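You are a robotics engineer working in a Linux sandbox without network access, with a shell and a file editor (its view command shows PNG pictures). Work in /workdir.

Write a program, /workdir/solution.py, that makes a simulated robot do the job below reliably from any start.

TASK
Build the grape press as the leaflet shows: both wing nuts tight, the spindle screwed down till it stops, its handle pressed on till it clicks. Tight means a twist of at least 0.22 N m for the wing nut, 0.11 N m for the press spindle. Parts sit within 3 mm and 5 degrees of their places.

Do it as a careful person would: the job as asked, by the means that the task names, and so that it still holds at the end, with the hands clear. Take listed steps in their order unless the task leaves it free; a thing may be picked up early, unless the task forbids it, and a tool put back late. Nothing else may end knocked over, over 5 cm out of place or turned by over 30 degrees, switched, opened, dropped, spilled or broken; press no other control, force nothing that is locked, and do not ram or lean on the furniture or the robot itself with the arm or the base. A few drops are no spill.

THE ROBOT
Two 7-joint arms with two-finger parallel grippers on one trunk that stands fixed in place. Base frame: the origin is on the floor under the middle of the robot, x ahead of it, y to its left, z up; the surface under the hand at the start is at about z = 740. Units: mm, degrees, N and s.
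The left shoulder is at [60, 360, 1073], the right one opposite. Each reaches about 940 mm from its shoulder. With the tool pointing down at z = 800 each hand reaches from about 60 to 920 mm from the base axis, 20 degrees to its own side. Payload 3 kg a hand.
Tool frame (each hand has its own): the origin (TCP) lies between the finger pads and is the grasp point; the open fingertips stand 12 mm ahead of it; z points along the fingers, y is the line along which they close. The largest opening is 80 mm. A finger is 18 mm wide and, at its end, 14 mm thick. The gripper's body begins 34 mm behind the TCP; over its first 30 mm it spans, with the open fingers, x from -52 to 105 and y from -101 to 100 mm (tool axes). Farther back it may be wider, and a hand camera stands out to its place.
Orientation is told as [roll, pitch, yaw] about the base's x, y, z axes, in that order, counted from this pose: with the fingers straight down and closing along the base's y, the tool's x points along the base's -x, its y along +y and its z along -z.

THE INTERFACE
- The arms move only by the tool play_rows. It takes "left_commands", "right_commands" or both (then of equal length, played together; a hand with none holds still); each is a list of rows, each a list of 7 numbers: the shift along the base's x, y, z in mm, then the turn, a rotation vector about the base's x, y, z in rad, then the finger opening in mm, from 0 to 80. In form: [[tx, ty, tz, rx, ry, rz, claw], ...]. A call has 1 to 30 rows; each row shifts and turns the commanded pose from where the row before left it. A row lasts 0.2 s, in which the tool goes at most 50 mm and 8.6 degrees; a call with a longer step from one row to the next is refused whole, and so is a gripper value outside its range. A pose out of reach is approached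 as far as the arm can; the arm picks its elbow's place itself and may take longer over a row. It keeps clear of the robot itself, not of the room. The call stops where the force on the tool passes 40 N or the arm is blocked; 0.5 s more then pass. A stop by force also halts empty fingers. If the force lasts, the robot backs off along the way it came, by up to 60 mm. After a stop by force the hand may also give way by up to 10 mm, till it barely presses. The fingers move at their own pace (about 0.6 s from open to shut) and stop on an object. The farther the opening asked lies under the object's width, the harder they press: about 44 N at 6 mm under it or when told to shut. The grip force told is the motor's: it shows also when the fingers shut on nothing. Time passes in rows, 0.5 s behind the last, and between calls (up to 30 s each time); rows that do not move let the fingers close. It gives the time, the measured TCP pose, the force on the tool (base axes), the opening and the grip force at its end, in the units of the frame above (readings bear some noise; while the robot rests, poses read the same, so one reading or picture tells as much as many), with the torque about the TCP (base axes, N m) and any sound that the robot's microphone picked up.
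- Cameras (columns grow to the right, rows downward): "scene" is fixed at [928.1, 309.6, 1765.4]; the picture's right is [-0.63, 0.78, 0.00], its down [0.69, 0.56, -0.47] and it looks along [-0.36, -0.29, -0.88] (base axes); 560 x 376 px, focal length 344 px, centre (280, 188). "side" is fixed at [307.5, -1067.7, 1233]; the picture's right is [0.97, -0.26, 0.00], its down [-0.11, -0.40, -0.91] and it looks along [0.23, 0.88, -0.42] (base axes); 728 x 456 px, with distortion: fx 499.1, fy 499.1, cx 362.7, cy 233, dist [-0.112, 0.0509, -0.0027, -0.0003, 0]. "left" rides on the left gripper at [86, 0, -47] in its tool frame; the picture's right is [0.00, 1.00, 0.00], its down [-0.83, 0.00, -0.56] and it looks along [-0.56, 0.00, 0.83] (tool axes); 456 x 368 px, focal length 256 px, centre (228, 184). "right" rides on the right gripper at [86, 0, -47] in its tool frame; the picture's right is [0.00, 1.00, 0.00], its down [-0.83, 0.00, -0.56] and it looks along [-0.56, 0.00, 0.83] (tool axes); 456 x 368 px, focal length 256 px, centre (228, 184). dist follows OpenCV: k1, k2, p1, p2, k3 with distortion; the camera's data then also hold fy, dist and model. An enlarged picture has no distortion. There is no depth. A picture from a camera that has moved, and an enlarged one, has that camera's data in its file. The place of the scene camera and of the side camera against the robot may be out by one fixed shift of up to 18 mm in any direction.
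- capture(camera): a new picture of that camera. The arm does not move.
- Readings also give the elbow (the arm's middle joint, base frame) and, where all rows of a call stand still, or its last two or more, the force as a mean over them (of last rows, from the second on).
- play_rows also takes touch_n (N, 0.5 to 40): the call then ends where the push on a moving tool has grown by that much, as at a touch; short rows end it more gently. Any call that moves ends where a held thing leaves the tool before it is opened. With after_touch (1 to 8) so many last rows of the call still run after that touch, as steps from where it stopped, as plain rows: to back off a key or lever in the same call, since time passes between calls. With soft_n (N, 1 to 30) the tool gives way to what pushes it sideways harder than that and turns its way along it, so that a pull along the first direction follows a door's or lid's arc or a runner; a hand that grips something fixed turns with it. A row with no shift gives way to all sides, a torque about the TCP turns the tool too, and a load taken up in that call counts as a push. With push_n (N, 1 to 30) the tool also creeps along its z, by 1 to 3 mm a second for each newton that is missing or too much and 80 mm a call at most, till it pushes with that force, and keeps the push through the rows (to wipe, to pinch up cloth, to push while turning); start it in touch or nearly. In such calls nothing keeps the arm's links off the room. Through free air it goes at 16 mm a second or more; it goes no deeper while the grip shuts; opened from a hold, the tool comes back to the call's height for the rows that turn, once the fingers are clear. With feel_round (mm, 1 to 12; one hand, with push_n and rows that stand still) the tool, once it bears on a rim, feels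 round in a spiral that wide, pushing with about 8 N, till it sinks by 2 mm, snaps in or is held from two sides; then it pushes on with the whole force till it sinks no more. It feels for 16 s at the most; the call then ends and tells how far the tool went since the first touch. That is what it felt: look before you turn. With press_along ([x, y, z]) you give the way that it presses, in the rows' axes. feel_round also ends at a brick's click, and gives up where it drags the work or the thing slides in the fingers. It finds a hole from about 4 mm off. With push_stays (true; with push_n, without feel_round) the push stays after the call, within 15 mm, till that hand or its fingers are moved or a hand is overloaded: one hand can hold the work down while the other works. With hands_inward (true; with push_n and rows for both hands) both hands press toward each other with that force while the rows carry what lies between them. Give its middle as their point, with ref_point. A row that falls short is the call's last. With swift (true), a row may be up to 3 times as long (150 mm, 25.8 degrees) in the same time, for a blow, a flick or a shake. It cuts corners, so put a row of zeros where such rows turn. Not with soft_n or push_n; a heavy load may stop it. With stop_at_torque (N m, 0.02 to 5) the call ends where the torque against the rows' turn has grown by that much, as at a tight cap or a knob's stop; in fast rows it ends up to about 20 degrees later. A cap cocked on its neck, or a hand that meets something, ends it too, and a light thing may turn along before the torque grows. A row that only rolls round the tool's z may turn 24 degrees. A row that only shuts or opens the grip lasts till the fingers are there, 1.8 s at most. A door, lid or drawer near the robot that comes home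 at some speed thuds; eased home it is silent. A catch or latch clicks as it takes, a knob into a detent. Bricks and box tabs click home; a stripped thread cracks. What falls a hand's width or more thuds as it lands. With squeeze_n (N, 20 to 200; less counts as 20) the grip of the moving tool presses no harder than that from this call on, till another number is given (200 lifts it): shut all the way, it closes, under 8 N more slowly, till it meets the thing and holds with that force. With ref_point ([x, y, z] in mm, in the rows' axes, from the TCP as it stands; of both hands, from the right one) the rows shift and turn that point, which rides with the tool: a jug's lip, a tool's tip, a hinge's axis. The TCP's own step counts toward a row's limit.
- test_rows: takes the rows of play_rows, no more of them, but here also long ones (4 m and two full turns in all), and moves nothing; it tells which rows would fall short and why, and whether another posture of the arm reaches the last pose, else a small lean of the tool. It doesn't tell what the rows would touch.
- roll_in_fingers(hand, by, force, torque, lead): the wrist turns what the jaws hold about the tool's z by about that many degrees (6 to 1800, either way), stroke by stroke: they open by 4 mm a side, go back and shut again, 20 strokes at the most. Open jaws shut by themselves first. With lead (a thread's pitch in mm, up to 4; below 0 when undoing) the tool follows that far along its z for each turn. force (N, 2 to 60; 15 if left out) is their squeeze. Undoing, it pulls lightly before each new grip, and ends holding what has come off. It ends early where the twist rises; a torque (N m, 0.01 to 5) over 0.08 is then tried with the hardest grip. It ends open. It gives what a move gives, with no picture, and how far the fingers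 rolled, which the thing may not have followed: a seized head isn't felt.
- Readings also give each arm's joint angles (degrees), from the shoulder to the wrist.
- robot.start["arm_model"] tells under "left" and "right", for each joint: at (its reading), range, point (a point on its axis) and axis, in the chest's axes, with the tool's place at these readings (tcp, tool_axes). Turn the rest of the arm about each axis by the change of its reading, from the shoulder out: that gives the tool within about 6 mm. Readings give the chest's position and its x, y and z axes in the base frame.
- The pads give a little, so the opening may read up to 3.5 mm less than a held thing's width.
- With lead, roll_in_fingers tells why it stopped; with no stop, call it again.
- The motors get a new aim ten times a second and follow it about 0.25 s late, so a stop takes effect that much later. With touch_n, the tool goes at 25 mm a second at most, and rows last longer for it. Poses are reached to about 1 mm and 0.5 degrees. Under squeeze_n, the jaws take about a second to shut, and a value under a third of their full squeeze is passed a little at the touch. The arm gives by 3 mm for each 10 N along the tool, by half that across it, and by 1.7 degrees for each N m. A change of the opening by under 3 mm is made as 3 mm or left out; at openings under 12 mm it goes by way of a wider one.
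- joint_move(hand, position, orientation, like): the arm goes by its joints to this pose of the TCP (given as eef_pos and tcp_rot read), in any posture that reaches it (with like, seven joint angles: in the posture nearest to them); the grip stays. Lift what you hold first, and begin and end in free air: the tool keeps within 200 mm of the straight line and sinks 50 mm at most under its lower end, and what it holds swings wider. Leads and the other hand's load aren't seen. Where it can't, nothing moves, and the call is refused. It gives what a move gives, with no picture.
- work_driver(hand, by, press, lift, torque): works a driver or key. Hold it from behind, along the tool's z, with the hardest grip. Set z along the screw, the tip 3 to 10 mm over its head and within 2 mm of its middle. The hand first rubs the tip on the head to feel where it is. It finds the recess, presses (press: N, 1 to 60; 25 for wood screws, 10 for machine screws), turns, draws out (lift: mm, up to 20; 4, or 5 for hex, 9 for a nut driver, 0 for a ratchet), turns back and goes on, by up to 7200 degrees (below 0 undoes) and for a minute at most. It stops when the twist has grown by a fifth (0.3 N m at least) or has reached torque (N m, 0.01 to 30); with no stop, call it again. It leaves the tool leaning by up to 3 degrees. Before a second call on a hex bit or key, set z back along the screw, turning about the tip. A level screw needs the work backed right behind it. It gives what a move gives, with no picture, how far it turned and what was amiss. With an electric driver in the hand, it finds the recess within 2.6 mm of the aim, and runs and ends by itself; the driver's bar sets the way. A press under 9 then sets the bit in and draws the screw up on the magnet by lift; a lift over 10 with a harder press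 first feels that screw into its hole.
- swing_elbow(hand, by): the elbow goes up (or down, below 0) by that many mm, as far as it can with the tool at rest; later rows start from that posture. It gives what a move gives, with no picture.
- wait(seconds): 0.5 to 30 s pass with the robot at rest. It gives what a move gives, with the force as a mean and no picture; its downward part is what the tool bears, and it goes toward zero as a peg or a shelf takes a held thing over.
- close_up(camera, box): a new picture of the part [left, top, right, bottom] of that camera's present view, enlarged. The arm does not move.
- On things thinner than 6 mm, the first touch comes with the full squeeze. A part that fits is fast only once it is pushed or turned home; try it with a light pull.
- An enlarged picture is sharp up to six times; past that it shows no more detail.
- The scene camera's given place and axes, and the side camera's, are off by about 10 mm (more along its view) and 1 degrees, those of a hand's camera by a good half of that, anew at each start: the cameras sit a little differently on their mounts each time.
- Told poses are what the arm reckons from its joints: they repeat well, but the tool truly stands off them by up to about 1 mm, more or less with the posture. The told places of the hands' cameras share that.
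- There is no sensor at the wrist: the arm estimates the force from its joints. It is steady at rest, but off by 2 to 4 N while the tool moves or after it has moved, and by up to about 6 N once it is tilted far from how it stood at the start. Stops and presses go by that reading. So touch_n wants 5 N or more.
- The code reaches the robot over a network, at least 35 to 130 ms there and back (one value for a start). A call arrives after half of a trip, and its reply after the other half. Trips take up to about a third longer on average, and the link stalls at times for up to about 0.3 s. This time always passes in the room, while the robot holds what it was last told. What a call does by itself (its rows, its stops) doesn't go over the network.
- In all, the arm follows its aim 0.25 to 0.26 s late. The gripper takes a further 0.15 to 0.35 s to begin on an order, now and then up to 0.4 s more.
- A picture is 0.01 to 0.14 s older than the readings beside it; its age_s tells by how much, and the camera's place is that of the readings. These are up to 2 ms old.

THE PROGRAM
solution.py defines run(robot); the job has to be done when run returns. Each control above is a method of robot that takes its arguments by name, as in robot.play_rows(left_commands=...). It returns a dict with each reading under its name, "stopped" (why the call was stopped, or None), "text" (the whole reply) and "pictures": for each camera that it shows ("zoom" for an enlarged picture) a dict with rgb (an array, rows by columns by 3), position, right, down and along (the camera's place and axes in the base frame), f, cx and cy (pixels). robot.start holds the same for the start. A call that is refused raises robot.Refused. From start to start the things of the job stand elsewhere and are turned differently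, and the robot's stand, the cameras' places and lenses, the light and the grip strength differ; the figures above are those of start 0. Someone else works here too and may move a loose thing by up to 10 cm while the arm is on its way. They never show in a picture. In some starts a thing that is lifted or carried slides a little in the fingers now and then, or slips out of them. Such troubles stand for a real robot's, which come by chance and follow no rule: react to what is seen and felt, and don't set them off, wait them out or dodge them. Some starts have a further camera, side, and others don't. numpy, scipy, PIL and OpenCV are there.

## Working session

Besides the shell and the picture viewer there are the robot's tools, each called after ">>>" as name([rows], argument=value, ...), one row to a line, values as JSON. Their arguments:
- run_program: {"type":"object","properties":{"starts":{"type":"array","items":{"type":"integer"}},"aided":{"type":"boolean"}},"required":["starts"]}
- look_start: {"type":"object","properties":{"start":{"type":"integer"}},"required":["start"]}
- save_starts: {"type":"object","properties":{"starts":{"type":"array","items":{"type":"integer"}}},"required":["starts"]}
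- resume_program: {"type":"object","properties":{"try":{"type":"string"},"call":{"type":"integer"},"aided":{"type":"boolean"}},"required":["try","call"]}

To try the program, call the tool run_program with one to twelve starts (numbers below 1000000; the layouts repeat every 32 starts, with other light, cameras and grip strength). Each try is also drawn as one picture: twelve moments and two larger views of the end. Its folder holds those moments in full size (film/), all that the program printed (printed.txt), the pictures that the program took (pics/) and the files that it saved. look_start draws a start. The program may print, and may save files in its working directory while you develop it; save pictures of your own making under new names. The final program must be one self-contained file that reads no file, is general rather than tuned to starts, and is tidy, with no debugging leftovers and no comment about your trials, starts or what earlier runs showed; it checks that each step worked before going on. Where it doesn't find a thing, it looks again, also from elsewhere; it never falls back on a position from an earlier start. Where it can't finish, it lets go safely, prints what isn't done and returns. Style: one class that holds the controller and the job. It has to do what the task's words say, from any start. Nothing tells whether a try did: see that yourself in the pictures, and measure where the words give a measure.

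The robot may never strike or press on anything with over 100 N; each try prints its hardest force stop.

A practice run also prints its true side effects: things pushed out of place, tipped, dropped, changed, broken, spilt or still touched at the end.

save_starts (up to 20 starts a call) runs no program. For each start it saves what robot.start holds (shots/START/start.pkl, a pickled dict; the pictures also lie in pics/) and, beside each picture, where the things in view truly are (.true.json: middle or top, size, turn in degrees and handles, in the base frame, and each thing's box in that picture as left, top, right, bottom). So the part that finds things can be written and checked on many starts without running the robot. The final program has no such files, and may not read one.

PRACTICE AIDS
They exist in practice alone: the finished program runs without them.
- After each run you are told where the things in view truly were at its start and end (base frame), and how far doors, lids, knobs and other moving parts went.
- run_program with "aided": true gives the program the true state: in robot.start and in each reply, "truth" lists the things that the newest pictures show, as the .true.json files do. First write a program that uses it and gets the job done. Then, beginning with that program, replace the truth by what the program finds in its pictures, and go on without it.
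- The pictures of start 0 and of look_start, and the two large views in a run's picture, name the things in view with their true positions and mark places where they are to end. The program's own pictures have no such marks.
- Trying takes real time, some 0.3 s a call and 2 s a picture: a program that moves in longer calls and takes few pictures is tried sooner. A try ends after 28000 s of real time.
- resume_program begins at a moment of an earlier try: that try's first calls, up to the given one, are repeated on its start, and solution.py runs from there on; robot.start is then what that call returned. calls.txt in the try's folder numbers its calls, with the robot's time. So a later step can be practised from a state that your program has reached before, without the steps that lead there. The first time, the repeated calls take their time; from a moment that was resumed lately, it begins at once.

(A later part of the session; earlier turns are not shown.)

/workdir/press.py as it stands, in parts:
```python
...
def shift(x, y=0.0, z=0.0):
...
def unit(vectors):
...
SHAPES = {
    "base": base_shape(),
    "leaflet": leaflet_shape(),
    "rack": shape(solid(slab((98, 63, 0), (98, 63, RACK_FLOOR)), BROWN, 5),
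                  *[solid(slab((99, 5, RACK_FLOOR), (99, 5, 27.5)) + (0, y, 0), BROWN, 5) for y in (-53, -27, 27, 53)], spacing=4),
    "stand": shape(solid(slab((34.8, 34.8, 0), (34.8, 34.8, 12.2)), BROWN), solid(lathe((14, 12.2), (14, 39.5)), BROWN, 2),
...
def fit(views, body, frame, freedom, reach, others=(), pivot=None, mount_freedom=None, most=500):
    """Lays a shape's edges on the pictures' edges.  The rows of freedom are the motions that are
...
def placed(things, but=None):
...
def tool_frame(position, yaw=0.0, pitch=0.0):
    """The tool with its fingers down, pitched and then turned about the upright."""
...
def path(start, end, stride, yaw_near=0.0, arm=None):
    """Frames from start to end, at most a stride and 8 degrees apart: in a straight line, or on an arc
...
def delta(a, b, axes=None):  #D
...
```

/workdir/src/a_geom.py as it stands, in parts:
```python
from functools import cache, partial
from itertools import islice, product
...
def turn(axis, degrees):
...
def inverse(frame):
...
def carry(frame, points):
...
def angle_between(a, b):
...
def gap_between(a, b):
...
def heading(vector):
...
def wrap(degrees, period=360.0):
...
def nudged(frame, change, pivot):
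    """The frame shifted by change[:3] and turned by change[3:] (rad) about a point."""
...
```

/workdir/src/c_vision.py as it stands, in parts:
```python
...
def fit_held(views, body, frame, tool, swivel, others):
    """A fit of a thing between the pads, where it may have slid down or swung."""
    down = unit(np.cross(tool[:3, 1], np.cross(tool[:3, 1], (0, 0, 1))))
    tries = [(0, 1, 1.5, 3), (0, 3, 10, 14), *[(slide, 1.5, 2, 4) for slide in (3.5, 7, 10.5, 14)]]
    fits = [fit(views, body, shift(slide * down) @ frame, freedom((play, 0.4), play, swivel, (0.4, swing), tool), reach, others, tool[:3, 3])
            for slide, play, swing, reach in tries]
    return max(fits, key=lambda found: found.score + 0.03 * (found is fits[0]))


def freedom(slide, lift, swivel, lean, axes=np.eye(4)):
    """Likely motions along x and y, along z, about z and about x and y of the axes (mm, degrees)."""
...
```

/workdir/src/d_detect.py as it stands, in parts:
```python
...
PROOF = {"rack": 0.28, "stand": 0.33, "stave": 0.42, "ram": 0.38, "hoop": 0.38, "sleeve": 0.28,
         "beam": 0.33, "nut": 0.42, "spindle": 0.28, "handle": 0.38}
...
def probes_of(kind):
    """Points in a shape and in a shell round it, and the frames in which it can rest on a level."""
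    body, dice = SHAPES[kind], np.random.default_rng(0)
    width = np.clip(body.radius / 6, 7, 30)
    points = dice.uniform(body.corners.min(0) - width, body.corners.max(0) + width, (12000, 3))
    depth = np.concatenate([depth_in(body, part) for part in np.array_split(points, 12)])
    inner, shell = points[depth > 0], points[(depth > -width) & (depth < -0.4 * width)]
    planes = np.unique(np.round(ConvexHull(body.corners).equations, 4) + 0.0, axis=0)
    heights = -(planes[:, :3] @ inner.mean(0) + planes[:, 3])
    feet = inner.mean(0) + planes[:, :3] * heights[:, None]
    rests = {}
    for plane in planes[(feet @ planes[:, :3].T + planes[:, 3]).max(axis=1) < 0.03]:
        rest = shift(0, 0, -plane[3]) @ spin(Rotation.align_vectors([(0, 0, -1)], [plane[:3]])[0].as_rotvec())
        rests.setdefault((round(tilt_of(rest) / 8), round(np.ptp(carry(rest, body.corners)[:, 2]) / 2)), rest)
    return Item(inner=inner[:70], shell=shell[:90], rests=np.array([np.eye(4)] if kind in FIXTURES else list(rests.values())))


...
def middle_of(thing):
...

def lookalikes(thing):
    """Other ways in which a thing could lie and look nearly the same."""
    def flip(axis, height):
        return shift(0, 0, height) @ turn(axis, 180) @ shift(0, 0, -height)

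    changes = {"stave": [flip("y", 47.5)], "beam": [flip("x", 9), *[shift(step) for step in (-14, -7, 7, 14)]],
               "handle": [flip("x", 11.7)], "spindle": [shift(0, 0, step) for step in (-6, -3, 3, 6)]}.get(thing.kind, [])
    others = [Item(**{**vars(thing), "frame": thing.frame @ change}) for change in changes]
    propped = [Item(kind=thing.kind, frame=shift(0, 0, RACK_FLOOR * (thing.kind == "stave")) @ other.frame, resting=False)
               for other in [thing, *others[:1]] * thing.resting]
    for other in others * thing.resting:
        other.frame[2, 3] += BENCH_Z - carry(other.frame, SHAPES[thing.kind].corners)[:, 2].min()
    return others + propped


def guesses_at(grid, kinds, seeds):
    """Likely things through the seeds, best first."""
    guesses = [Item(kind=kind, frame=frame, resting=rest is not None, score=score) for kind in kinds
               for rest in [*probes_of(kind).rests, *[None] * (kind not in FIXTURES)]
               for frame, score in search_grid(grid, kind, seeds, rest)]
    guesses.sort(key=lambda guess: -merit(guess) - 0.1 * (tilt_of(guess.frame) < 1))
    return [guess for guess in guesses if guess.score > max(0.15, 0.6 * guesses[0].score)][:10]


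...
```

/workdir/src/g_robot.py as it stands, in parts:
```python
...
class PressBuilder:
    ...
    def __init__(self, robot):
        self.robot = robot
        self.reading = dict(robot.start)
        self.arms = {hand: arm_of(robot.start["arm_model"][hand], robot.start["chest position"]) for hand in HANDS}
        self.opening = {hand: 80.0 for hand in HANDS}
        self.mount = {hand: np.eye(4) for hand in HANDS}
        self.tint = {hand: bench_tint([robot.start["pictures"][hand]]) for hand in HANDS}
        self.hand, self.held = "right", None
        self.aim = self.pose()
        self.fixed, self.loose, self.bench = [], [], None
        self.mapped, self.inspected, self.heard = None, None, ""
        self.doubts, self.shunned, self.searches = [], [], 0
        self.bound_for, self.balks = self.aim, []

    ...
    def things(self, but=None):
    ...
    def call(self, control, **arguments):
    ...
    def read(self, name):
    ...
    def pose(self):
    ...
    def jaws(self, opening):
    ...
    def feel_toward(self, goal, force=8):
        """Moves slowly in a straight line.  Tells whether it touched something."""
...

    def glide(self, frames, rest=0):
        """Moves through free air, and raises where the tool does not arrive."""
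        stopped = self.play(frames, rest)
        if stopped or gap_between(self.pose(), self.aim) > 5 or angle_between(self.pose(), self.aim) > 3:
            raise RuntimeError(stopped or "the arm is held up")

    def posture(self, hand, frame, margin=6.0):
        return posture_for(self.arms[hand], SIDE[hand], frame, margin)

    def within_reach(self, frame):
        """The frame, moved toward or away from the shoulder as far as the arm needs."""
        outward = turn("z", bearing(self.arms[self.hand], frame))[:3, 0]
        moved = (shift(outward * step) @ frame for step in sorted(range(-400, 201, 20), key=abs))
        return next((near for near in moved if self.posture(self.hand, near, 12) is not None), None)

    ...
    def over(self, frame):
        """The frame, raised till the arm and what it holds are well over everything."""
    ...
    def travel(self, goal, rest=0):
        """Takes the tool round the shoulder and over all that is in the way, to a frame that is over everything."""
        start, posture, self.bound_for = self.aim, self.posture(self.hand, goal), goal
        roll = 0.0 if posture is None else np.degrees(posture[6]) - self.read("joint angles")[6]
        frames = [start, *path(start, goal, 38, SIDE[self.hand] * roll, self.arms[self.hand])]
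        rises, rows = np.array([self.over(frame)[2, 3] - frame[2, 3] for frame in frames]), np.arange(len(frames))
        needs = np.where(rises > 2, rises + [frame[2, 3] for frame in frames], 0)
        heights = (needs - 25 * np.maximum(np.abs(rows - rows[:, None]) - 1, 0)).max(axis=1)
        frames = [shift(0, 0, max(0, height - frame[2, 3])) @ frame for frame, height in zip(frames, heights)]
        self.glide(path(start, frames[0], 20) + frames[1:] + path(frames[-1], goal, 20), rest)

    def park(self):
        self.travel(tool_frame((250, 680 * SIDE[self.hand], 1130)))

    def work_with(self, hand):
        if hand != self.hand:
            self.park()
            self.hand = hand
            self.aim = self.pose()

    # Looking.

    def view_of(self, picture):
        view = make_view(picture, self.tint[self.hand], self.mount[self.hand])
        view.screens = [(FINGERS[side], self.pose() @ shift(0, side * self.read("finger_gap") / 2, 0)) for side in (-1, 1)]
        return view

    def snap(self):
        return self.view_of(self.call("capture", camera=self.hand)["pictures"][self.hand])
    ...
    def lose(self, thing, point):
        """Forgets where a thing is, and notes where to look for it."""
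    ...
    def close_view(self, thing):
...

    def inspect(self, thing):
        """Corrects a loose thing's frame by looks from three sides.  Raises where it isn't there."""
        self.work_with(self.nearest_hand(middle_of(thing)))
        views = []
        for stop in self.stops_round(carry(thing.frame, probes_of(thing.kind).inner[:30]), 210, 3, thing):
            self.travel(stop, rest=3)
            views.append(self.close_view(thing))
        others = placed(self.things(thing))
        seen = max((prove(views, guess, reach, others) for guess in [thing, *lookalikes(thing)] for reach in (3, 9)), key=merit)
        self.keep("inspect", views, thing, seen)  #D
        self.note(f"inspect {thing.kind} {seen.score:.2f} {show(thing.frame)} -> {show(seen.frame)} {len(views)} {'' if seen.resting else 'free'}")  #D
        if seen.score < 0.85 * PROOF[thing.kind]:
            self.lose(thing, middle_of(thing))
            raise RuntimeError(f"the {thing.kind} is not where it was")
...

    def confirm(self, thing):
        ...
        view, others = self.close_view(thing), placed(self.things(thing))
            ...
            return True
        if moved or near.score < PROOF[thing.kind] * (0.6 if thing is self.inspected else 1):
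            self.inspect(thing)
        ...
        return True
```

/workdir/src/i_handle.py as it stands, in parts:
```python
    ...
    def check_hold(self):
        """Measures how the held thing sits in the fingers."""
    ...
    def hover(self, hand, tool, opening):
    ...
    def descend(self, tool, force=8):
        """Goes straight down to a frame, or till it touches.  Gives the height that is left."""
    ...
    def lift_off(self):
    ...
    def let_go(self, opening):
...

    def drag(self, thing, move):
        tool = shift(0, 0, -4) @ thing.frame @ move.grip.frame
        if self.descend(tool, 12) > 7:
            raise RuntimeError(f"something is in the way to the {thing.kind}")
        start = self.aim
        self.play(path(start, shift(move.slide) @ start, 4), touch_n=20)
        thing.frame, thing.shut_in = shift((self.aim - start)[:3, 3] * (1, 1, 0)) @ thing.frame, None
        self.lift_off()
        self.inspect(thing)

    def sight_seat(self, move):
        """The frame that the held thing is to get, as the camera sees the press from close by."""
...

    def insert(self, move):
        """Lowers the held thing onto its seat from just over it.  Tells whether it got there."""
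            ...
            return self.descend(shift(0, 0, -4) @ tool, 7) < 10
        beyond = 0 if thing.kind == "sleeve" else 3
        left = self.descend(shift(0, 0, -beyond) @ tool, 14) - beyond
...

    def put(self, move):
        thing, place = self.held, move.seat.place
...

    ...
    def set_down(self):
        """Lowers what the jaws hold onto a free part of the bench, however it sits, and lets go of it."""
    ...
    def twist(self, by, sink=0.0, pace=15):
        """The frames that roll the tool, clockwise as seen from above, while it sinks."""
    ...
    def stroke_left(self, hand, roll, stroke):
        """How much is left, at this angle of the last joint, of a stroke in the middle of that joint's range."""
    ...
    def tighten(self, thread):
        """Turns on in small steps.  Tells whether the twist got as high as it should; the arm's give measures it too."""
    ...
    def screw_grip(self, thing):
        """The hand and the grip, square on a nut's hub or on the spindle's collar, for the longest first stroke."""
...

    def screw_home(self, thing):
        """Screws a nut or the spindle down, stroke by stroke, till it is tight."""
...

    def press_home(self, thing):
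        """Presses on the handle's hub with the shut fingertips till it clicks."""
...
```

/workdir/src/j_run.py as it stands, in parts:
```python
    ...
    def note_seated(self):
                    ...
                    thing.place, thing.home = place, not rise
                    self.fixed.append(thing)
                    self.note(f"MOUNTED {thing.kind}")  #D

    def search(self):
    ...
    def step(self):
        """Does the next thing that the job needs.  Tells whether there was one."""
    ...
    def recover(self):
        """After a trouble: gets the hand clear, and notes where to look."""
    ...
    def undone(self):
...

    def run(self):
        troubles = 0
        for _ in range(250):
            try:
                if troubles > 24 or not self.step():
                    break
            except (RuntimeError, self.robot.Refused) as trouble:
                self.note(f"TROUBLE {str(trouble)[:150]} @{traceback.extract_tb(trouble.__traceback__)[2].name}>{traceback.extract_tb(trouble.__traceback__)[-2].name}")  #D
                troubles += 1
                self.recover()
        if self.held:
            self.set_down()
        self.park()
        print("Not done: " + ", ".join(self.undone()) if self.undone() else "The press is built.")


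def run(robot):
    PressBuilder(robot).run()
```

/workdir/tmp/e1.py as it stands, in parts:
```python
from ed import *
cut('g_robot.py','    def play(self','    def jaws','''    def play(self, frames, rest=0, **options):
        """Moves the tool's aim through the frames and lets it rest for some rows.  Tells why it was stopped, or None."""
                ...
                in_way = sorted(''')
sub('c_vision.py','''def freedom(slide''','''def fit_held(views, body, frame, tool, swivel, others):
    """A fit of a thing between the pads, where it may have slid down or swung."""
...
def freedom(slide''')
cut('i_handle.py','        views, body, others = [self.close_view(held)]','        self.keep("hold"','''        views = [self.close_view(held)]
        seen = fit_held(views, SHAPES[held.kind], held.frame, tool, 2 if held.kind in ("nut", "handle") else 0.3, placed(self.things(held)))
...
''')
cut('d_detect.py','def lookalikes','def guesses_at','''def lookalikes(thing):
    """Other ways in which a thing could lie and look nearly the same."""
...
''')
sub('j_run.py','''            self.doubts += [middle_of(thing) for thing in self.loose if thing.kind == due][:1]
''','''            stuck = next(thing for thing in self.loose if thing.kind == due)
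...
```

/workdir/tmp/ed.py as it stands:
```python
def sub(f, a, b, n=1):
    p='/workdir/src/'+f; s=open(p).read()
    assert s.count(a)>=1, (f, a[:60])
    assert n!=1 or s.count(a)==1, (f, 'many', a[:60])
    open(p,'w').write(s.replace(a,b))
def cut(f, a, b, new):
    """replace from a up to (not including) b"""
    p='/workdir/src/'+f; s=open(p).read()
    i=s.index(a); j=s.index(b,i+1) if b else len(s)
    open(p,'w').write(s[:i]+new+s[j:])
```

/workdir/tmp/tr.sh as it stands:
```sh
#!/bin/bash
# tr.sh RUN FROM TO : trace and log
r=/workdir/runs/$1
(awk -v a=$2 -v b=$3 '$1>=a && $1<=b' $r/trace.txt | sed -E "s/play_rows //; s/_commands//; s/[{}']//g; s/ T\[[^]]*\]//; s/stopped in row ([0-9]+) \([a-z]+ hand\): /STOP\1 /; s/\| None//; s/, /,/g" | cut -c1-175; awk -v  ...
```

```bash
cd /workdir && tmp/tr.sh 026_start38 394 414 | cut -c1-160; tmp/tr.sh 026_start39 458 500 | grep -v "^[0-9]* [0-9.]* capture" | cut -c1-160 | head -30
```

```text
394.5   >> 394 539 confirm hoop 0.91 d[1.5 -0.6 0.0|0.0 -0.0 0.1] far 0.91 d[1.5 -0.6 0.0|-0.0 -0.0 0.1]
395 539.6 left: 1 | [626.3,-181.5,812.6] [0.0,-7.0,-103.6] F[-0.3,0.2,2.1] gap 23.8 J[45,61,-4,62,11,54,-67] 
396 542.6 left: 6,touch_n: 8 | [626.0,-181.4,754.8] [0.1,-7.1,-103.6] F[-0.1,-0.2,1.6] gap 23.8 J[44,68,-3,58,11,51,-67] 
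397 543.8 left: 1 | [626.0,-181.5,753.6] [0.0,-7.6,-103.6] F[-0.2,-0.8,1.8] gap 7.8 J[44,68,-2,58,11,51,-67] 
398 545.6 left: 3,touch_n: 16 | [626.3,-181.7,784.5] [-0.4,-7.2,-103.5] F[0.9,0.0,-1.7] gap 7.8 J[44,65,-2,60,11,53,-67] 
399 547.2 left: 5 | [626.6,-181.3,813.1] [-0.4,-7.3,-103.5] F[-0.5,1.1,-0.6] gap 7.8 J[45,61,-4,61,13,55,-68] 
400.5   >> 400 547 hold hoop 0.90 len 296 d[0.7 0.1 -0.9|-0.0 -0.1 0.0] gap 7.8
401 551.0 left: 15 | [509.1,0.2,900.0] [0.0,-7.4,0.3] F[0.5,-0.3,-1.9] gap 7.8 J[74,20,-35,126,12,32,32] 
402 551.9 left: 1,touch_n: 8 | [509.4,0.1,898.3] [0.0,-7.4,0.2] F[0.7,-0.5,-1.7] gap 7.8 J[74,20,-34,126,12,32,32] 
403 552.9 left: 2 | [509.4,0.1,898.3] [0.0,-7.4,0.2] F[0.8,-0.5,-1.7] gap 7.8 J[74,20,-34,126,12,32,32] 
404.5   >> 404 553 hold hoop 0.74 len 309 d[-4.8 0.0 5.1|0.1 2.2 -0.0] gap 7.8
405.5   >> 405 553 seat base 0.72 len 179 d[0.0 -0.3 0.4|0.0 0.0 0.0]
406 554.0 left: 1 | [503.6,-0.1,902.8] [0.0,-9.3,0.2] F[0.3,-1.3,-2.7] gap 7.8 J[76,19,-36,128,10,30,35] 
407 555.4 left: 3,touch_n: 14 | [504.6,-0.4,891.0] [0.0,-9.2,0.2] F[-0.4,-0.2,-1.4] gap 7.8 J[75,20,-34,128,11,29,34] | STOP3 the force on the tool changed by a
407.5   >> 407 555 put hoop d[0.5 -0.1 12.5|-0.1 0.4 0.1] F [-0.4 -0.2 -1.4]
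408 568.3 left: 3,push_n: 14,feel_round: 3,press_along: [0,0,-1] | [509.1,2.9,874.0] [-0.7,-7.4,0.5] F[-0.7,-0.2,-2.8] gap 7.8 J[70,22,-30,127,14,28,31] | STOP3
409.5   >> 409 568 hold hoop 0.29 len 206 d[-0.6 -0.0 -0.9|-0.0 0.1 -0.0] gap 7.8
409.5   >> 409 568 FELT hoop left -0.7 d[5.0 3.2 -4.5|-0.8 2.2 0.3] F [-0.7 -0.2 -2.8]
410 570.0 left: 1 | [509.3,3.0,874.3] [-0.7,-7.5,0.6] F[-0.7,-0.4,-0.3] gap 16.8 J[70,22,-30,127,14,28,31] 
411 571.7 left: 5 | [509.3,3.2,901.0] [-0.7,-7.5,0.6] F[1.0,0.0,0.2] gap 16.8 J[72,19,-32,127,11,31,33] 
412.5   >> 412 572 seated hoop 0.79 len 279 d[0.2 1.6 0.5|0.0 0.4 0.7]
412.5   >> 412 572 MOUNTED hoop
412.5   >> 412 572 plan sleeve (401.2 -391.1 740.0 y0.0 t0.0) left lean 15 slide [0. 0. 0.] w23 /15 to (435.9 -97.9 861.0 y-150.0 t0.0) cost 10
413 585.4 left: 18 | [401.2,-390.8,813.4] [0.0,-14.7,-74.8] F[0.0,-0.3,0.8] gap 38.9 J[67,65,-3,58,7,42,-14] 
458 602.0 left: 24 | [622.6,577.8,877.0] [0.2,15.4,0.3] F[0.4,-0.1,-0.2] gap 39.1 J[1,33,-24,102,8,62,-25] 
461 606.0 left: 17 | [620.4,575.1,877.1] [0.1,15.4,-89.8] F[-2.6,0.4,0.0] gap 39.1 J[-3,24,-16,120,-15,33,-95] 
463.5   >> 463 606 inspect stave 0.65 (601.4 537.9 747.0 y59.8 t90.0) -> (601.5 538.2 747.0 y59.8 t90.0) 3 
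463.5   >> 463 606 plan stave (601.5 538.2 747.0 y59.8 t90.0) left lean 38 slide [0. 0. 0.] w30 /53 to (525.4 579.4 740.0 y30.0 t0.0) cost 24
464 613.1 left: 25 | [633.6,594.6,856.9] [-0.1,37.6,59.8] F[0.9,2.3,1.9] gap 46.4 J[-13,50,-21,76,32,92,18] 
466.5   >> 466 613 confirm stave 0.68 d[-0.4 0.1 0.0|-0.0 -0.0 -0.0] far 0.68 d[-0.4 0.1 0.0|-0.0 -0.0 -0.0]
467 617.9 left: 11,touch_n: 8 | [634.6,594.1,755.6] [-0.1,37.6,59.8] F[-0.4,0.0,3.4] gap 46.4 J[-14,61,-20,73,36,86,16] 
468 619.5 left: 1 | [634.5,594.2,755.7] [0.0,37.6,59.8] F[-0.7,0.4,2.3] gap 29.3 J[-14,61,-20,73,36,86,16] 
469 621.0 left: 3,touch_n: 16 | [634.1,594.3,783.0] [0.0,37.5,59.8] F[-0.2,-0.7,-0.8] gap 0.0 J[-14,58,-21,74,35,88,16] | STOP3 the held thing left the tool; th
469.5   >> 469 621 TROUBLE the stave has caught on something @move_part>move_part
470 622.0 left: 1 | [634.1,594.3,782.8] [0.0,37.6,59.8] F[-0.3,-0.7,-1.1] gap 9.9 J[-14,58,-21,74,35,88,16] 
471 625.9 left: 9,touch_n: 25 | [633.9,594.4,869.2] [0.0,37.5,59.9] F[-0.1,0.1,-0.8] gap 9.9 J[-13,49,-22,76,32,93,18] 
472 629.1 left: 9 | [634.2,548.3,1042.7] [-0.1,15.2,89.9] F[-1.5,0.7,-1.1] gap 79.8 J[7,17,-32,103,24,71,56] 
478 631.7 left: 9 | [555.8,458.4,997.7] [0.1,-10.0,60.2] F[-0.2,0.3,-0.9] gap 79.8 J[18,-5,-28,137,-15,42,62] 
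484 635.1 left: 13 | [587.9,594.1,1042.9] [-0.3,15.1,-0.1] F[-2.2,0.4,1.2] gap 79.8 J[8,17,-33,101,3,78,-27] 
490 639.2 left: 16 | [634.6,751.8,996.8] [0.0,-9.7,-89.9] F[-0.7,0.0,0.5] gap 79.8 J[-24,35,-16,80,18,74,-134] 
496 642.6 left: 13 | [674.7,616.9,1042.1] [0.0,15.0,-149.9] F[-0.5,-0.3,1.0] gap 79.8 J[-13,15,-10,108,1,42,-173] 
```

```bash
cd /workdir/tmp && python k.py 026_start38 400 404 409
```

```text
(no output)
```

View /workdir/tmp/m.png

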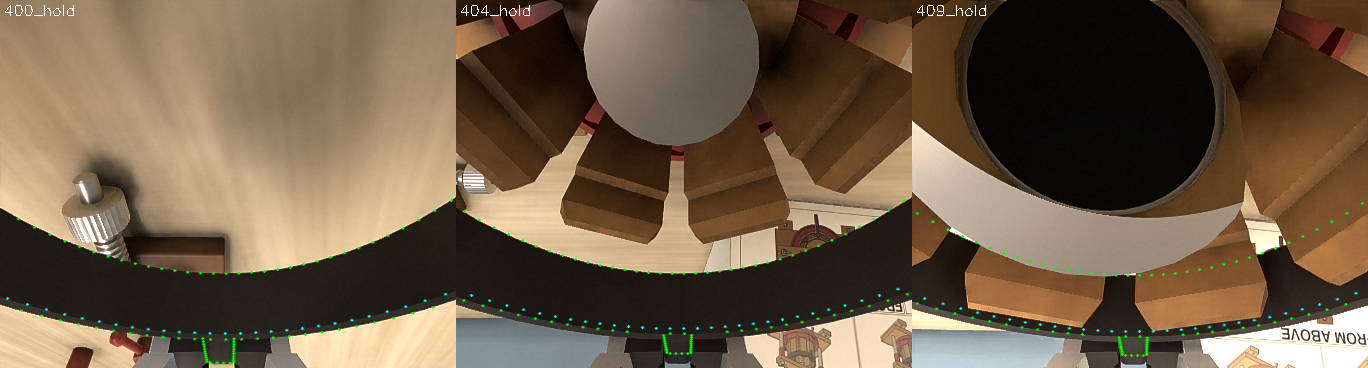

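```bash
cd /workdir/tmp && cat hold.py; grep -h " hold " ../runs/02[56]*/log.txt | awk '{s=$0; gsub(/.*d\[/,"",s); gsub(/\|/," ",s); gsub(/\].*/,"",s); split(s,a," "); if (a[1]^2+a[3]^2>6 || a[5]^2>9) print $0}' | cut -c1-110
```

```text
from loadS import *
import glob
for run in sys.argv[1:]:
  for f in sorted(glob.glob(f'/workdir/runs/{run}/kept/*_hold.pkl'),key=lambda f:int(f.split('/')[-1].split('_')[0])):
    views,(held,old),things=pickle.load(open(f,'rb'))
    tool=held.frame@held.grip.frame; t=time.time()
    seen=fit_held(views,SHAPES[held.kind],held.frame,tool,2 if held.kind in('nut','handle') else .3,placed([x for x in things if x is not held]))
    D=seen.frame@inverse(old.frame); 
    if np.linalg.norm(carry(D,old.frame[:3,3])-old.frame[:3,3])>0.8 or angle_between(seen.frame,old.frame)>1.2 or seen.score<.4:
        print(run,f.split('/')[-1],held.kind,'%.2f'%old.score,delta(held.frame,old.frame,tool),'%.2f'%seen.score,delta(held.frame,seen.frame,tool),'%.1fs'%(time.time()-t))
164 168 hold stave 0.66 len 169 d[-1.2 0.4 0.3|0.2 4.9 0.6] gap 13.4
175 194 hold stave 0.67 len 161 d[-0.3 0.1 -0.7|-0.3 -5.5 0.0] gap 13.4
188 226 hold stave 0.65 len 160 d[0.1 -0.0 -0.5|-0.4 -3.5 -0.1] gap 13.4
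195 242 hold stave 0.44 len 194 d[-0.0 -0.4 7.0|0.2 -6.2 -1.0] gap 13.4
571 801 hold nut 0.75 len 162 d[0.2 0.1 6.8|0.1 -0.4 -0.0] gap 37.1
206 242 hold spindle 0.70 len 242 d[-3.1 1.3 2.4|-0.3 1.7 0.3] gap 26.0
278 365 hold stave 0.61 len 248 d[0.5 0.4 16.9|0.2 1.0 0.0] gap 12.8
518 683 hold stave 0.68 len 223 d[0.3 0.3 1.1|0.1 3.2 0.0] gap 29.3
572 753 hold stave 0.59 len 222 d[-0.2 0.4 1.9|0.1 3.6 0.1] gap 29.3
195 211 hold nut 0.49 len 111 d[2.0 -0.3 4.3|0.0 0.7 0.8] gap 14.5
424 543 hold spindle 0.56 len 241 d[-3.8 -0.1 3.0|-0.0 2.4 0.1] gap 25.7
404 553 hold hoop 0.74 len 309 d[-4.8 0.0 5.1|0.1 2.2 -0.0] gap 7.8
512 756 hold beam 0.70 len 144 d[-0.1 -0.0 -0.5|-0.0 5.2 -0.1] gap 33.9
```

```bash
cd /workdir/tmp && cat > hold2.py <<'E'
from loadS import *
import glob
for run,c in [('026_start38',404),('026_start37',424),('026_start36',206),('026_start37',195),('026_start34',278)]+[tuple(a.split(':')) for a in sys.argv[1:]]:
  for f in glob.glob(f'/workdir/runs/{run}/kept/{c}_hold.pkl'):
    views,(held,old),things=pickle.load(open(f,'rb'))
    tool=held.frame@held.grip.frame; frame=held.frame; body=SHAPES[held.kind]; others=placed([x for x in things if x is not held]); swivel=2 if held.kind in('nut','handle') else .3
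    down = unit(np.cross(tool[:3, 1], np.cross(tool[:3, 1], (0, 0, 1))))
    print(run,c,held.kind,'down',(down@tool[:3,:3]).round(2))
    for slide, play, swing, reach in [(0, 1, 1.5, 3), (0, 3, 10, 14), *[(slide, 1.5, 2, 4) for slide in (3.5, 7, 10.5, 14)]]:
        s=fit(views, body, shift(slide * down) @ frame, freedom((play, 0.4), play, swivel, (0.4, swing), tool), reach, others, tool[:3, 3])
        print('   ',slide,reach,'%.2f'%s.score,delta(frame,s.frame,tool),round(s.length))
E
python hold2.py; grep -l "^206 242 hold spindle" ../runs/02*/log.txt;  grep -l "^278 365 hold" ../runs/02*/log.txt; python k.py 026_start37 424 429 195
```

```text
026_start38 404 hoop down [0.13 0.   0.99]
    0 3 0.65 d[0.9 -0.0 0.2|-0.0 -0.1 0.0] 308
    0 14 0.74 d[-4.8 0.0 5.1|0.1 2.2 -0.0] 309
    3.5 4 0.72 d[-3.8 0.0 4.4|0.1 1.8 -0.0] 321
    7 4 0.15 d[1.7 -0.2 8.7|0.2 -0.8 -0.1] 331
    10.5 4 0.14 d[0.5 -0.1 9.5|0.0 -1.8 -0.0] 344
    14 4 0.16 d[1.4 0.0 12.8|-0.0 1.3 0.0] 277
026_start37 424 spindle down [-0.02 -0.    1.  ]
    0 3 0.51 d[-1.3 -0.1 0.8|-0.0 -1.3 0.1] 241
    0 14 0.56 d[-3.8 -0.1 3.0|-0.0 2.4 0.1] 241
    3.5 4 0.51 d[-2.1 -0.1 2.2|-0.0 0.8 0.1] 240
    7 4 0.43 d[-2.5 0.2 5.6|-0.0 -0.1 0.1] 240
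    10.5 4 0.34 d[0.4 0.2 7.9|-0.0 2.8 0.0] 242
    14 4 0.31 d[-1.3 -0.3 11.7|0.1 0.3 -0.0] 252
026_start37 195 nut down [-0.8  0.   0.6]
    0 3 0.29 d[0.9 -0.0 1.0|-0.0 0.3 0.0] 88
    0 14 0.49 d[2.0 -0.3 4.3|0.0 0.7 0.8] 111
    3.5 4 0.37 d[-1.0 -0.1 4.4|0.0 1.8 0.4] 94
    7 4 0.45 d[-3.6 -0.1 6.9|0.0 1.8 0.2] 97
    10.5 4 0.45 d[-6.0 -0.0 8.9|0.0 1.9 -0.0] 98
    14 4 0.39 d[-8.6 -0.0 10.5|0.0 2.6 0.0] 100
026_start34 278 stave down [ 0. -0.  1.]
    0 3 0.43 d[0.4 0.2 1.0|0.1 -1.1 0.0] 212
    0 14 0.47 d[-1.5 0.3 8.3|-0.0 7.4 0.0] 216
    3.5 4 0.44 d[-0.6 0.2 2.8|0.0 0.7 0.0] 215
    7 4 0.49 d[0.2 0.2 8.0|0.1 -0.6 0.0] 226
    10.5 4 0.54 d[-0.0 0.3 10.8|-0.1 4.4 0.0] 234
    14 4 0.61 d[0.5 0.4 16.9|0.2 1.0 0.0] 248
../runs/026_start34/log.txt
../runs/026_start34/log.txt
```

View /workdir/tmp/m.png

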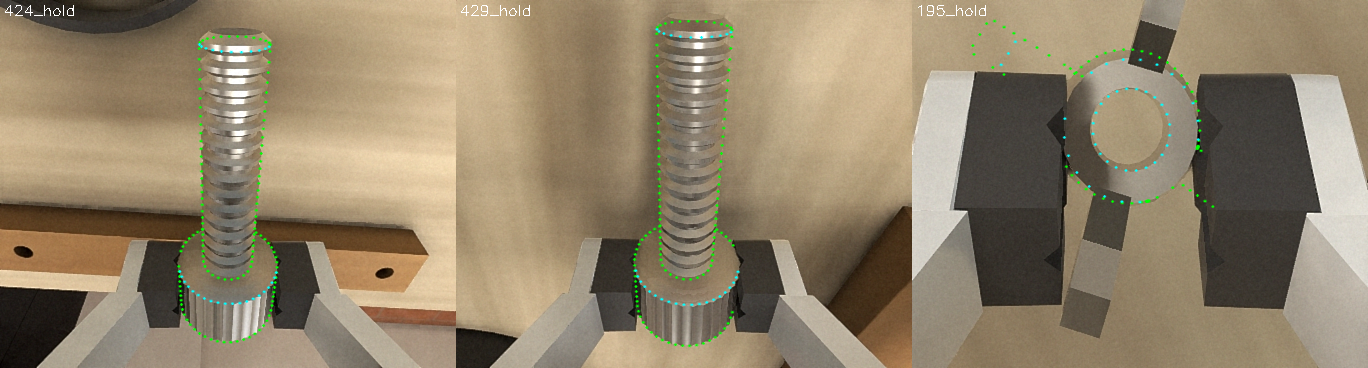

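```bash
cd /workdir && cat > tmp/e2.py <<'E'
import sys; sys.path.insert(0,'/workdir/tmp')
from ed import *
sub('a_geom.py','from functools import','from contextlib import suppress\nfrom functools import')
# held fit
sub('c_vision.py','''    return max(fits, key=lambda found: found.score + 0.03 * (found is fits[0]))
''','''    aside = [np.linalg.norm(np.cross(carry(found.frame @ inverse(frame), tool[:3, 3]) - tool[:3, 3], down)) for found in fits]
    return fits[np.argmax([found.score + 0.03 * ((found is fits[0]) - min(way, 5)) for found, way in zip(fits, aside)])]
''')
# lookalikes
cut('d_detect.py','def lookalikes(thing):','def guesses_at','''def settled(thing):
    """The thing as it would rest on the bench, on the side that faces it most."""
    soles = probes_of(thing.kind).soles @ thing.frame[:3, :3].T
    frame = nudged(thing.frame, np.r_[0, 0, 0, np.cross(soles[soles[:, 2].argmin()], (0, 0, -1))], middle_of(thing))
    return Item(kind=thing.kind, frame=shift(0, 0, BENCH_Z - carry(frame, SHAPES[thing.kind].corners)[:, 2].min()) @ frame, resting=True)


def lookalikes(thing):
    """Other ways in which a thing could lie and look nearly the same."""
    def about(axis, height, angle=180):
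        return shift(0, 0, height) @ turn(axis, angle) @ shift(0, 0, -height)

    changes = {"stave": [about("y", height) for height in (47.5, 39.5, 55.5)],
               "beam": [about("x", 9), *[shift(step) for step in (-14, -7, 7, 14)]],
               "nut": [turn("z", yaw) for yaw in range(30, 180, 30)],
               "spindle": [*[shift(0, 0, step) for step in (-6, -3, 3, 6)], *[about("y", -57, angle) for angle in (-10, -5, 5, 10)]],
               "handle": [about("x", 11.7)]}.get(thing.kind, [])
    others = [Item(kind=thing.kind, frame=thing.frame @ change, resting=False) for change in changes]
    if thing.resting:
        propped = [Item(kind=thing.kind, frame=shift(0, 0, RACK_FLOOR * (thing.kind == "stave")) @ other.frame, resting=False)
                   for other in [thing, *others[:1]]]
        return [settled(other) for other in others] + propped
    rest = settled(thing)
    return others + [rest] * bool(gap_between(rest.frame, thing.frame) < 8)


''')
sub('d_detect.py','''    rests = {}
    for plane in planes[(feet @ planes[:, :3].T + planes[:, 3]).max(axis=1) < 0.03]:
''','''    soles, rests = planes[(feet @ planes[:, :3].T + planes[:, 3]).max(axis=1) < 0.03], {}
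    for plane in soles:
''')
sub('d_detect.py','''    return Item(inner=inner[:70], shell=shell[:90], rests=np.array([np.eye(4)] if kind in FIXTURES else list(rests.values())))''',
'''    return Item(inner=inner[:70], shell=shell[:90], soles=soles[:, :3], rests=[np.eye(4)] if kind in FIXTURES else list(rests.values()))''')
sub('d_detect.py','and the frames in which it can rest on a level."""','and the normals of the sides and the frames that it can rest in."""')
# glide, posture
cut('g_robot.py','    def glide(self','    def posture(self','''    def glide(self, frames, rest=0):
        """Moves through free air, and raises where the tool does not arrive."""
        goal = [self.aim, *frames][-1]
        for _ in range(3):
            stopped = self.play(frames, rest)
            miss = max(gap_between(self.pose(), goal), 1.5 * angle_between(self.pose(), goal))
            if stopped or not 2 < miss < 15:
                break
            self.aim = self.pose()
            frames = path(self.aim, goal, 10)
        if stopped or miss > 5:
            raise RuntimeError(stopped or "the arm is held up")

''')
sub('g_robot.py','''        self.glide(path(start, frames[0], 20) + frames[1:] + path(frames[-1], goal, 20), rest)

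    def park(self):
        self.travel(tool_frame((250, 680 * SIDE[self.hand], 1130)))
''','''        self.glide(path(start, frames[0], 20) + frames[1:] + path(frames[-1], goal, 20), rest)
        if self.wound_up() > 20:
            with suppress(self.robot.Refused):
                self.call("swing_elbow", hand=self.hand, by=400)

    def wound_up(self):
        """How far the shoulder's joints are from those of the easy posture."""
        easy = self.posture(self.hand, self.aim)
        return 0.0 if easy is None else np.abs(np.degrees(easy) - self.read("joint angles"))[:3].max()

    def park(self):
        """Takes the hand out of the way, and there unwinds the arm."""
        goal = tool_frame((250, 680 * SIDE[self.hand], 1130))
        self.travel(goal)
        if self.wound_up() > 20:
            with suppress(self.robot.Refused):
                self.call("joint_move", hand=self.hand, position=goal[:3, 3].tolist(), orientation=[0, 0, 0],
                          like=np.degrees(self.posture(self.hand, goal)).tolist())
''')
sub('g_robot.py','''        if hand != self.hand:
            self.park()
''','''        if hand != self.hand or self.wound_up() > 70:
            self.park()
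        if hand != self.hand:
''')
sub('g_robot.py','''self.doubts, self.shunned, self.searches = [], [], 0''','''self.doubts, self.doubted, self.shunned, self.searches = [], [], [], 0''')
sub('g_robot.py','''    def inspect(self, thing):''','''    def bar_for(self, kind):
        """The least score of a close look.  It sinks where parts of a kind fail it, for the light may be poor."""
        return PROOF[kind] * (1.2 - 0.12 * min(self.doubted.count(kind), 3))

    def inspect(self, thing):''')
sub('g_robot.py','''        if seen.score < 0.85 * PROOF[thing.kind]:
''','''        if seen.score < self.bar_for(thing.kind):
            self.doubted.append(thing.kind)
''')
sub('g_robot.py','''near.score < PROOF[thing.kind] * (0.6 if thing is self.inspected else 1):''','''near.score < self.bar_for(thing.kind) * (0.5 if thing is self.inspected else 1):''')
sub('j_run.py','''                    self.fixed.append(thing)
''','''                    self.fixed.append(thing)
                    self.doubted = []
''')
# drag
cut('i_handle.py','    def drag(self','    def sight_seat','''    def drag(self, thing, move):
        if self.descend(shift(0, 0, -4) @ thing.frame @ move.grip.frame) > 7:
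            raise RuntimeError(f"something is in the way to the {thing.kind}")
        self.lose(thing, middle_of(thing) + move.slide / 2)
        self.play([self.aim] * 5 + path(self.aim, shift(move.slide) @ self.aim, 3), push_n=10)
        self.glide(path(self.aim, shift(0, 0, 50) @ self.over(self.aim), 15))

''')
# insert
cut('i_handle.py','        beyond = 0 if thing.kind','    def put(self','''        self.glide(path(self.aim, shift(0, 0, self.aim[2, 3] - tool[2, 3]) @ tool, 10))
        for _ in range(5):
            left = self.pose()[2, 3] - tool[2, 3]
            self.feel_toward(shift(0, 0, -left - 3 * (thing.kind != "sleeve")) @ self.aim, 14)
            self.note(f"put {thing.kind} {delta(tool, self.pose())} F {self.read('force')}")  #D
            if self.pose()[2, 3] - tool[2, 3] < 2.8:
                return True
            if self.read("force")[2] > 6 or self.pose()[2, 3] - tool[2, 3] > left - 1.5:
                self.play([], rest=3, push_n=14, feel_round=3, press_along=[0, 0, -1])
                self.check_hold()
                self.note(f"FELT {thing.kind} left {thing.frame[2, 3] - goal[2, 3]:.1f} {delta(tool, self.pose())} F {self.read('force')}")  #D
                tool = shift(0, 0, goal[2, 3] - thing.frame[2, 3]) @ self.pose()
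                if thing.frame[2, 3] - goal[2, 3] > move.seat.entry - 2:
                    break
        return self.pose()[2, 3] - tool[2, 3] < 2.8

''')
sub('i_handle.py','''        self.glide(path(self.aim, shift(0, 0, self.aim[2, 3] - tool[2, 3]) @ tool, 10))
        for _ in range(5):''','''        for _ in range(5):''')
# screwing
cut('i_handle.py','    def screw_home(self','    def press_home','''    def sight_screwed(self, thing):
        """Measures the height and the yaw of a nut or of the spindle on the press."""
        views, others, winged = [self.close_view(thing)], placed(self.things(thing)), thing.kind == "nut"
        guesses = [thing.place @ shift(0, 0, rise) @ turn("z", yaw)
                   for rise in np.arange(0, STEPS[thing.kind].stop + 1, 4) for yaw in range(0, 180 if winged else 1, 20)]
        fits = [fit(views, SHAPES[thing.kind], guess, freedom(0.7, 2, 10 * winged, 0), 4, others) for guess in [thing.frame, *guesses]]
        seen = max(fits, key=lambda found: found.score + 0.05 * (found is fits[0]))
        self.keep("height", views, thing, seen)  #D
        self.note(f"height {thing.kind} {seen.score:.2f} {delta(thing.frame, seen.frame)} over {seen.frame[2, 3] - thing.place[2, 3]:.1f} first {fits[0].score:.2f}")  #D
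        if seen.score > PROOF[thing.kind]:
            thing.frame = seen.frame

    def screw_home(self, thing):
        """Screws a nut or the spindle down, stroke by stroke, till it is tight."""
        thread, planned = THREADS[thing.kind], thing.frame
        hand, grip = self.screw_grip(thing)
        self.hover(hand, planned @ grip, thread.opening)
        self.sight_screwed(thing)
        if angle_between(thing.frame, planned) > 20:
            return
        if self.descend(thing.frame @ grip) > 4:
            raise RuntimeError(f"something is in the way to the {thing.kind}")
        lowest, tight, turned = thing.place[2, 3] + thread.spot, False, 0
        top = max(self.aim[2, 3] - 1, lowest)
        while not tight and turned < (top - lowest + 4) / thread.pitch * 360:
            by = self.stroke_left(hand, self.read("joint angles")[6], thread.stroke)
            if by < 25:
                self.jaws(thread.opening)
                back = self.twist(-thread.stroke + by * (thing.kind in ALIKE), pace=23)
                self.glide([shift(0, 0, 2) @ frame for frame in [self.aim, *back]] + back[-1:])
                by = thread.stroke + by * (thing.kind not in ALIKE)
            self.jaws(0)
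            if not -5 < self.read("finger_gap") - thread.width < 8:
                raise RuntimeError(f"the fingers missed the {thing.kind}")
            start, sink = self.aim, self.aim[2, 3] - max(lowest, top - (turned + by) * thread.pitch / 360)
            if self.play(self.twist(by, sink), stop_at_torque=0.1 + thread.torque * 0.6):
                tight = self.tighten(thread)
            turned += max(10, wrap(heading(start[:, 0]) - heading(self.aim[:, 0]) - 160) + 160)
        self.note(f"turned {turned:.0f} tight {tight}")  #D
        tight = tight or self.tighten(thread)
        thing.frame = thing.place @ turn("z", heading((inverse(thing.place) @ self.pose())[:, 0]) * (thing.kind == "nut"))
        before = self.pose(), self.read("ft_torque")[2]  #D
        self.let_go(thread.opening)
        self.note(f"sprang {delta(before[0], self.pose())} Tz {before[1]} -> {self.read('ft_torque')[2]}")  #D
        self.lift_off()
        self.sight_screwed(thing)
        if not tight or thing.frame[2, 3] - thing.place[2, 3] > 2.5:
            raise RuntimeError(f"the {thing.kind} is not tight")
        thing.home = True

''')
cut('j_run.py','    def run(self):','def run(robot)','''    def run(self):
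        troubles, upset = 0, False
        for _ in range(300):
            try:
                if upset:
                    self.recover()
                elif troubles > 24 or not self.step():
                    break
                upset = False
            except (RuntimeError, self.robot.Refused) as trouble:
                self.note(f"TROUBLE {str(trouble)[:150]} @{traceback.extract_tb(trouble.__traceback__)[2].name}>{traceback.extract_tb(trouble.__traceback__)[-2].name}")  #D
                troubles, upset = troubles + 1, not upset
        with suppress(RuntimeError, self.robot.Refused):
            if self.held:
                self.set_down()
            self.park()
        print("Not done: " + ", ".join(self.undone()) if self.undone() else "The press is built.")


''')
E
python tmp/e2.py && python -c "import dev" && grep -n "def insert" -A32 src/i_handle.py && cat tmp/det.py | head -40
```

```text
83:    def insert(self, move):
84-        """Lowers the held thing onto its seat from just over it.  Tells whether it got there."""
85-        thing, above = self.held, shift(0, 0, move.seat.entry + 8)
86-        self.feel_toward(above @ move.goal @ thing.grip.frame)
87-        self.play([], rest=2)
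88-        self.check_hold()
89-        goal = self.sight_seat(move)
90-        tool = goal @ thing.grip.frame
91-        self.glide(path(self.aim, above @ tool, 10))
92-        if move.seat.place is None:
93-            return self.descend(shift(0, 0, -4) @ tool, 7) < 10
94-        for _ in range(5):
95-            left = self.pose()[2, 3] - tool[2, 3]
96-            self.feel_toward(shift(0, 0, -left - 3 * (thing.kind != "sleeve")) @ self.aim, 14)
97-            self.note(f"put {thing.kind} {delta(tool, self.pose())} F {self.read('force')}")  #D
98-            if self.pose()[2, 3] - tool[2, 3] < 2.8:
99-                return True
100-            if self.read("force")[2] > 6 or self.pose()[2, 3] - tool[2, 3] > left - 1.5:
101-                self.play([], rest=3, push_n=14, feel_round=3, press_along=[0, 0, -1])
102-                self.check_hold()
103-                self.note(f"FELT {thing.kind} left {thing.frame[2, 3] - goal[2, 3]:.1f} {delta(tool, self.pose())} F {self.read('force')}")  #D
104-                tool = shift(0, 0, goal[2, 3] - thing.frame[2, 3]) @ self.pose()
105-                if thing.frame[2, 3] - goal[2, 3] > move.seat.entry - 2:
106-                    break
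107-        return self.pose()[2, 3] - tool[2, 3] < 2.8
108-
109-    def put(self, move):
110-        thing, place = self.held, move.seat.place
111-        self.travel(self.over(shift(0, 0, move.seat.entry + 8) @ move.goal @ thing.grip.frame))
112-        self.heard = ""
113-        if not self.insert(move):
114-            self.shunned += [move.goal[:2, 3]] * (place is None)
115-            raise RuntimeError(f"the {thing.kind} does not go down to its seat")
from loadS import *
ALL=[k for k in SHAPES if k not in('base','leaflet') for _ in range(COUNTS.get(k,1))]
verbose=P.VERBOSE='-v' in sys.argv
def log(paint,seed,val,proofs): print('  ',paint,seed.round(),'%.2f'%val,' '.join('%s%s:%.2f'%(p.kind,'' if p.resting else '*',p.score) for p in proofs))
for n in [int(a) for a in sys.argv[1:] if a[0]!='-']:
    V,base=prep(n); T=truth(n); t=time.time()
    B=base['left']; known=[Item(kind='base',frame=B)]
    bench=b=bench_top(V,B)
    low=np.r_[b.min(0),BENCH_Z]; high=np.r_[b.max(0),BENCH_Z+108]
    L=find_leaflet(V,B); known+=L
    F=find_things(V,ALL,known,bench,low,high,log if verbose else None)
    pickle.dump((known+F,bench),open(f'/workdir/data/found{n}.pkl','wb'))
    s=''.join('le:%.2f'%l.score for l in L); left=list(ALL)
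    for f in F:
        left.remove(f.kind); c=[x for x in T if x.kind==f.kind]
        if not c: s+=' %s:%.2f'%(f.kind[:2],f.score)+(show(inverse(B)@f.frame) if f.kind=='leaflet' else ''); continue
        m=middle_of(f); x=min(c,key=lambda x:np.linalg.norm(x.centre-m)); e=np.linalg.norm(x.centre-m); dt=abs(min(tilt_of(f.frame),180-tilt_of(f.frame))-x.tilt)
        if e>2.5 or dt>4 or f.score<PROOF[f.kind]+.06: s+=' [%s%s %.2f e%.1f t%d/%d]'%(f.kind,'' if f.resting else '*',f.score,e,tilt_of(f.frame),x.tilt)
    print(n,'%.0fs'%(time.time()-t),(b-B[:2,3]).round().ravel(),s,'MISSING %s'%left if left else '',flush=True)
```

```bash
cd /workdir/tmp && sed -i 's/,log if verbose else None)/)/' det.py && export OMP_NUM_THREADS=1 && (python det.py 1 14 2 4 > a.txt 2>&1 & python det.py 28 3 12 6 > b.txt 2>&1; wait; cat a.txt b.txt)
```

```text
1 29s [-242. -596.  454.  598.] le:0.71 ha:0.66 st:0.43 ra:0.44 
14 31s [-236. -596.  454.  598.] le:0.61 ha:0.68 st:0.58 ra:0.49 
2 31s [-242. -602.  454.  598.] le:0.65 ha:0.64 st:0.56 ra:0.47 
4 30s [-236. -596.  454.  598.] le:0.70 [sleeve* 0.49 e2.4 t4/0] ha:0.64 st:0.49 ra:0.43 
28 30s [-236. -596.  448.  598.] le:0.70 [stave* 0.68 e3.2 t0/0] ha:0.65 [sleeve 0.40 e3.0 t0/0] st:0.59 ra:0.46 [spindle* 0.37 e3.5 t91/96] MISSING ['nut']
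3 31s [-236. -596.  448.  598.] le:0.66 ha:0.65 st:0.46 ra:0.41 
12 31s [-236. -602.  454.  598.] le:0.70 [ram 0.43 e0.3 t0/0] ha:0.72 st:0.54 ra:0.38 [spindle* 0.39 e2.4 t98/99] 
6 30s [-236. -596.  448.  598.] le:0.64 ha:0.74 st:0.60 ra:0.45 [spindle* 0.49 e1.8 t101/100] 
```

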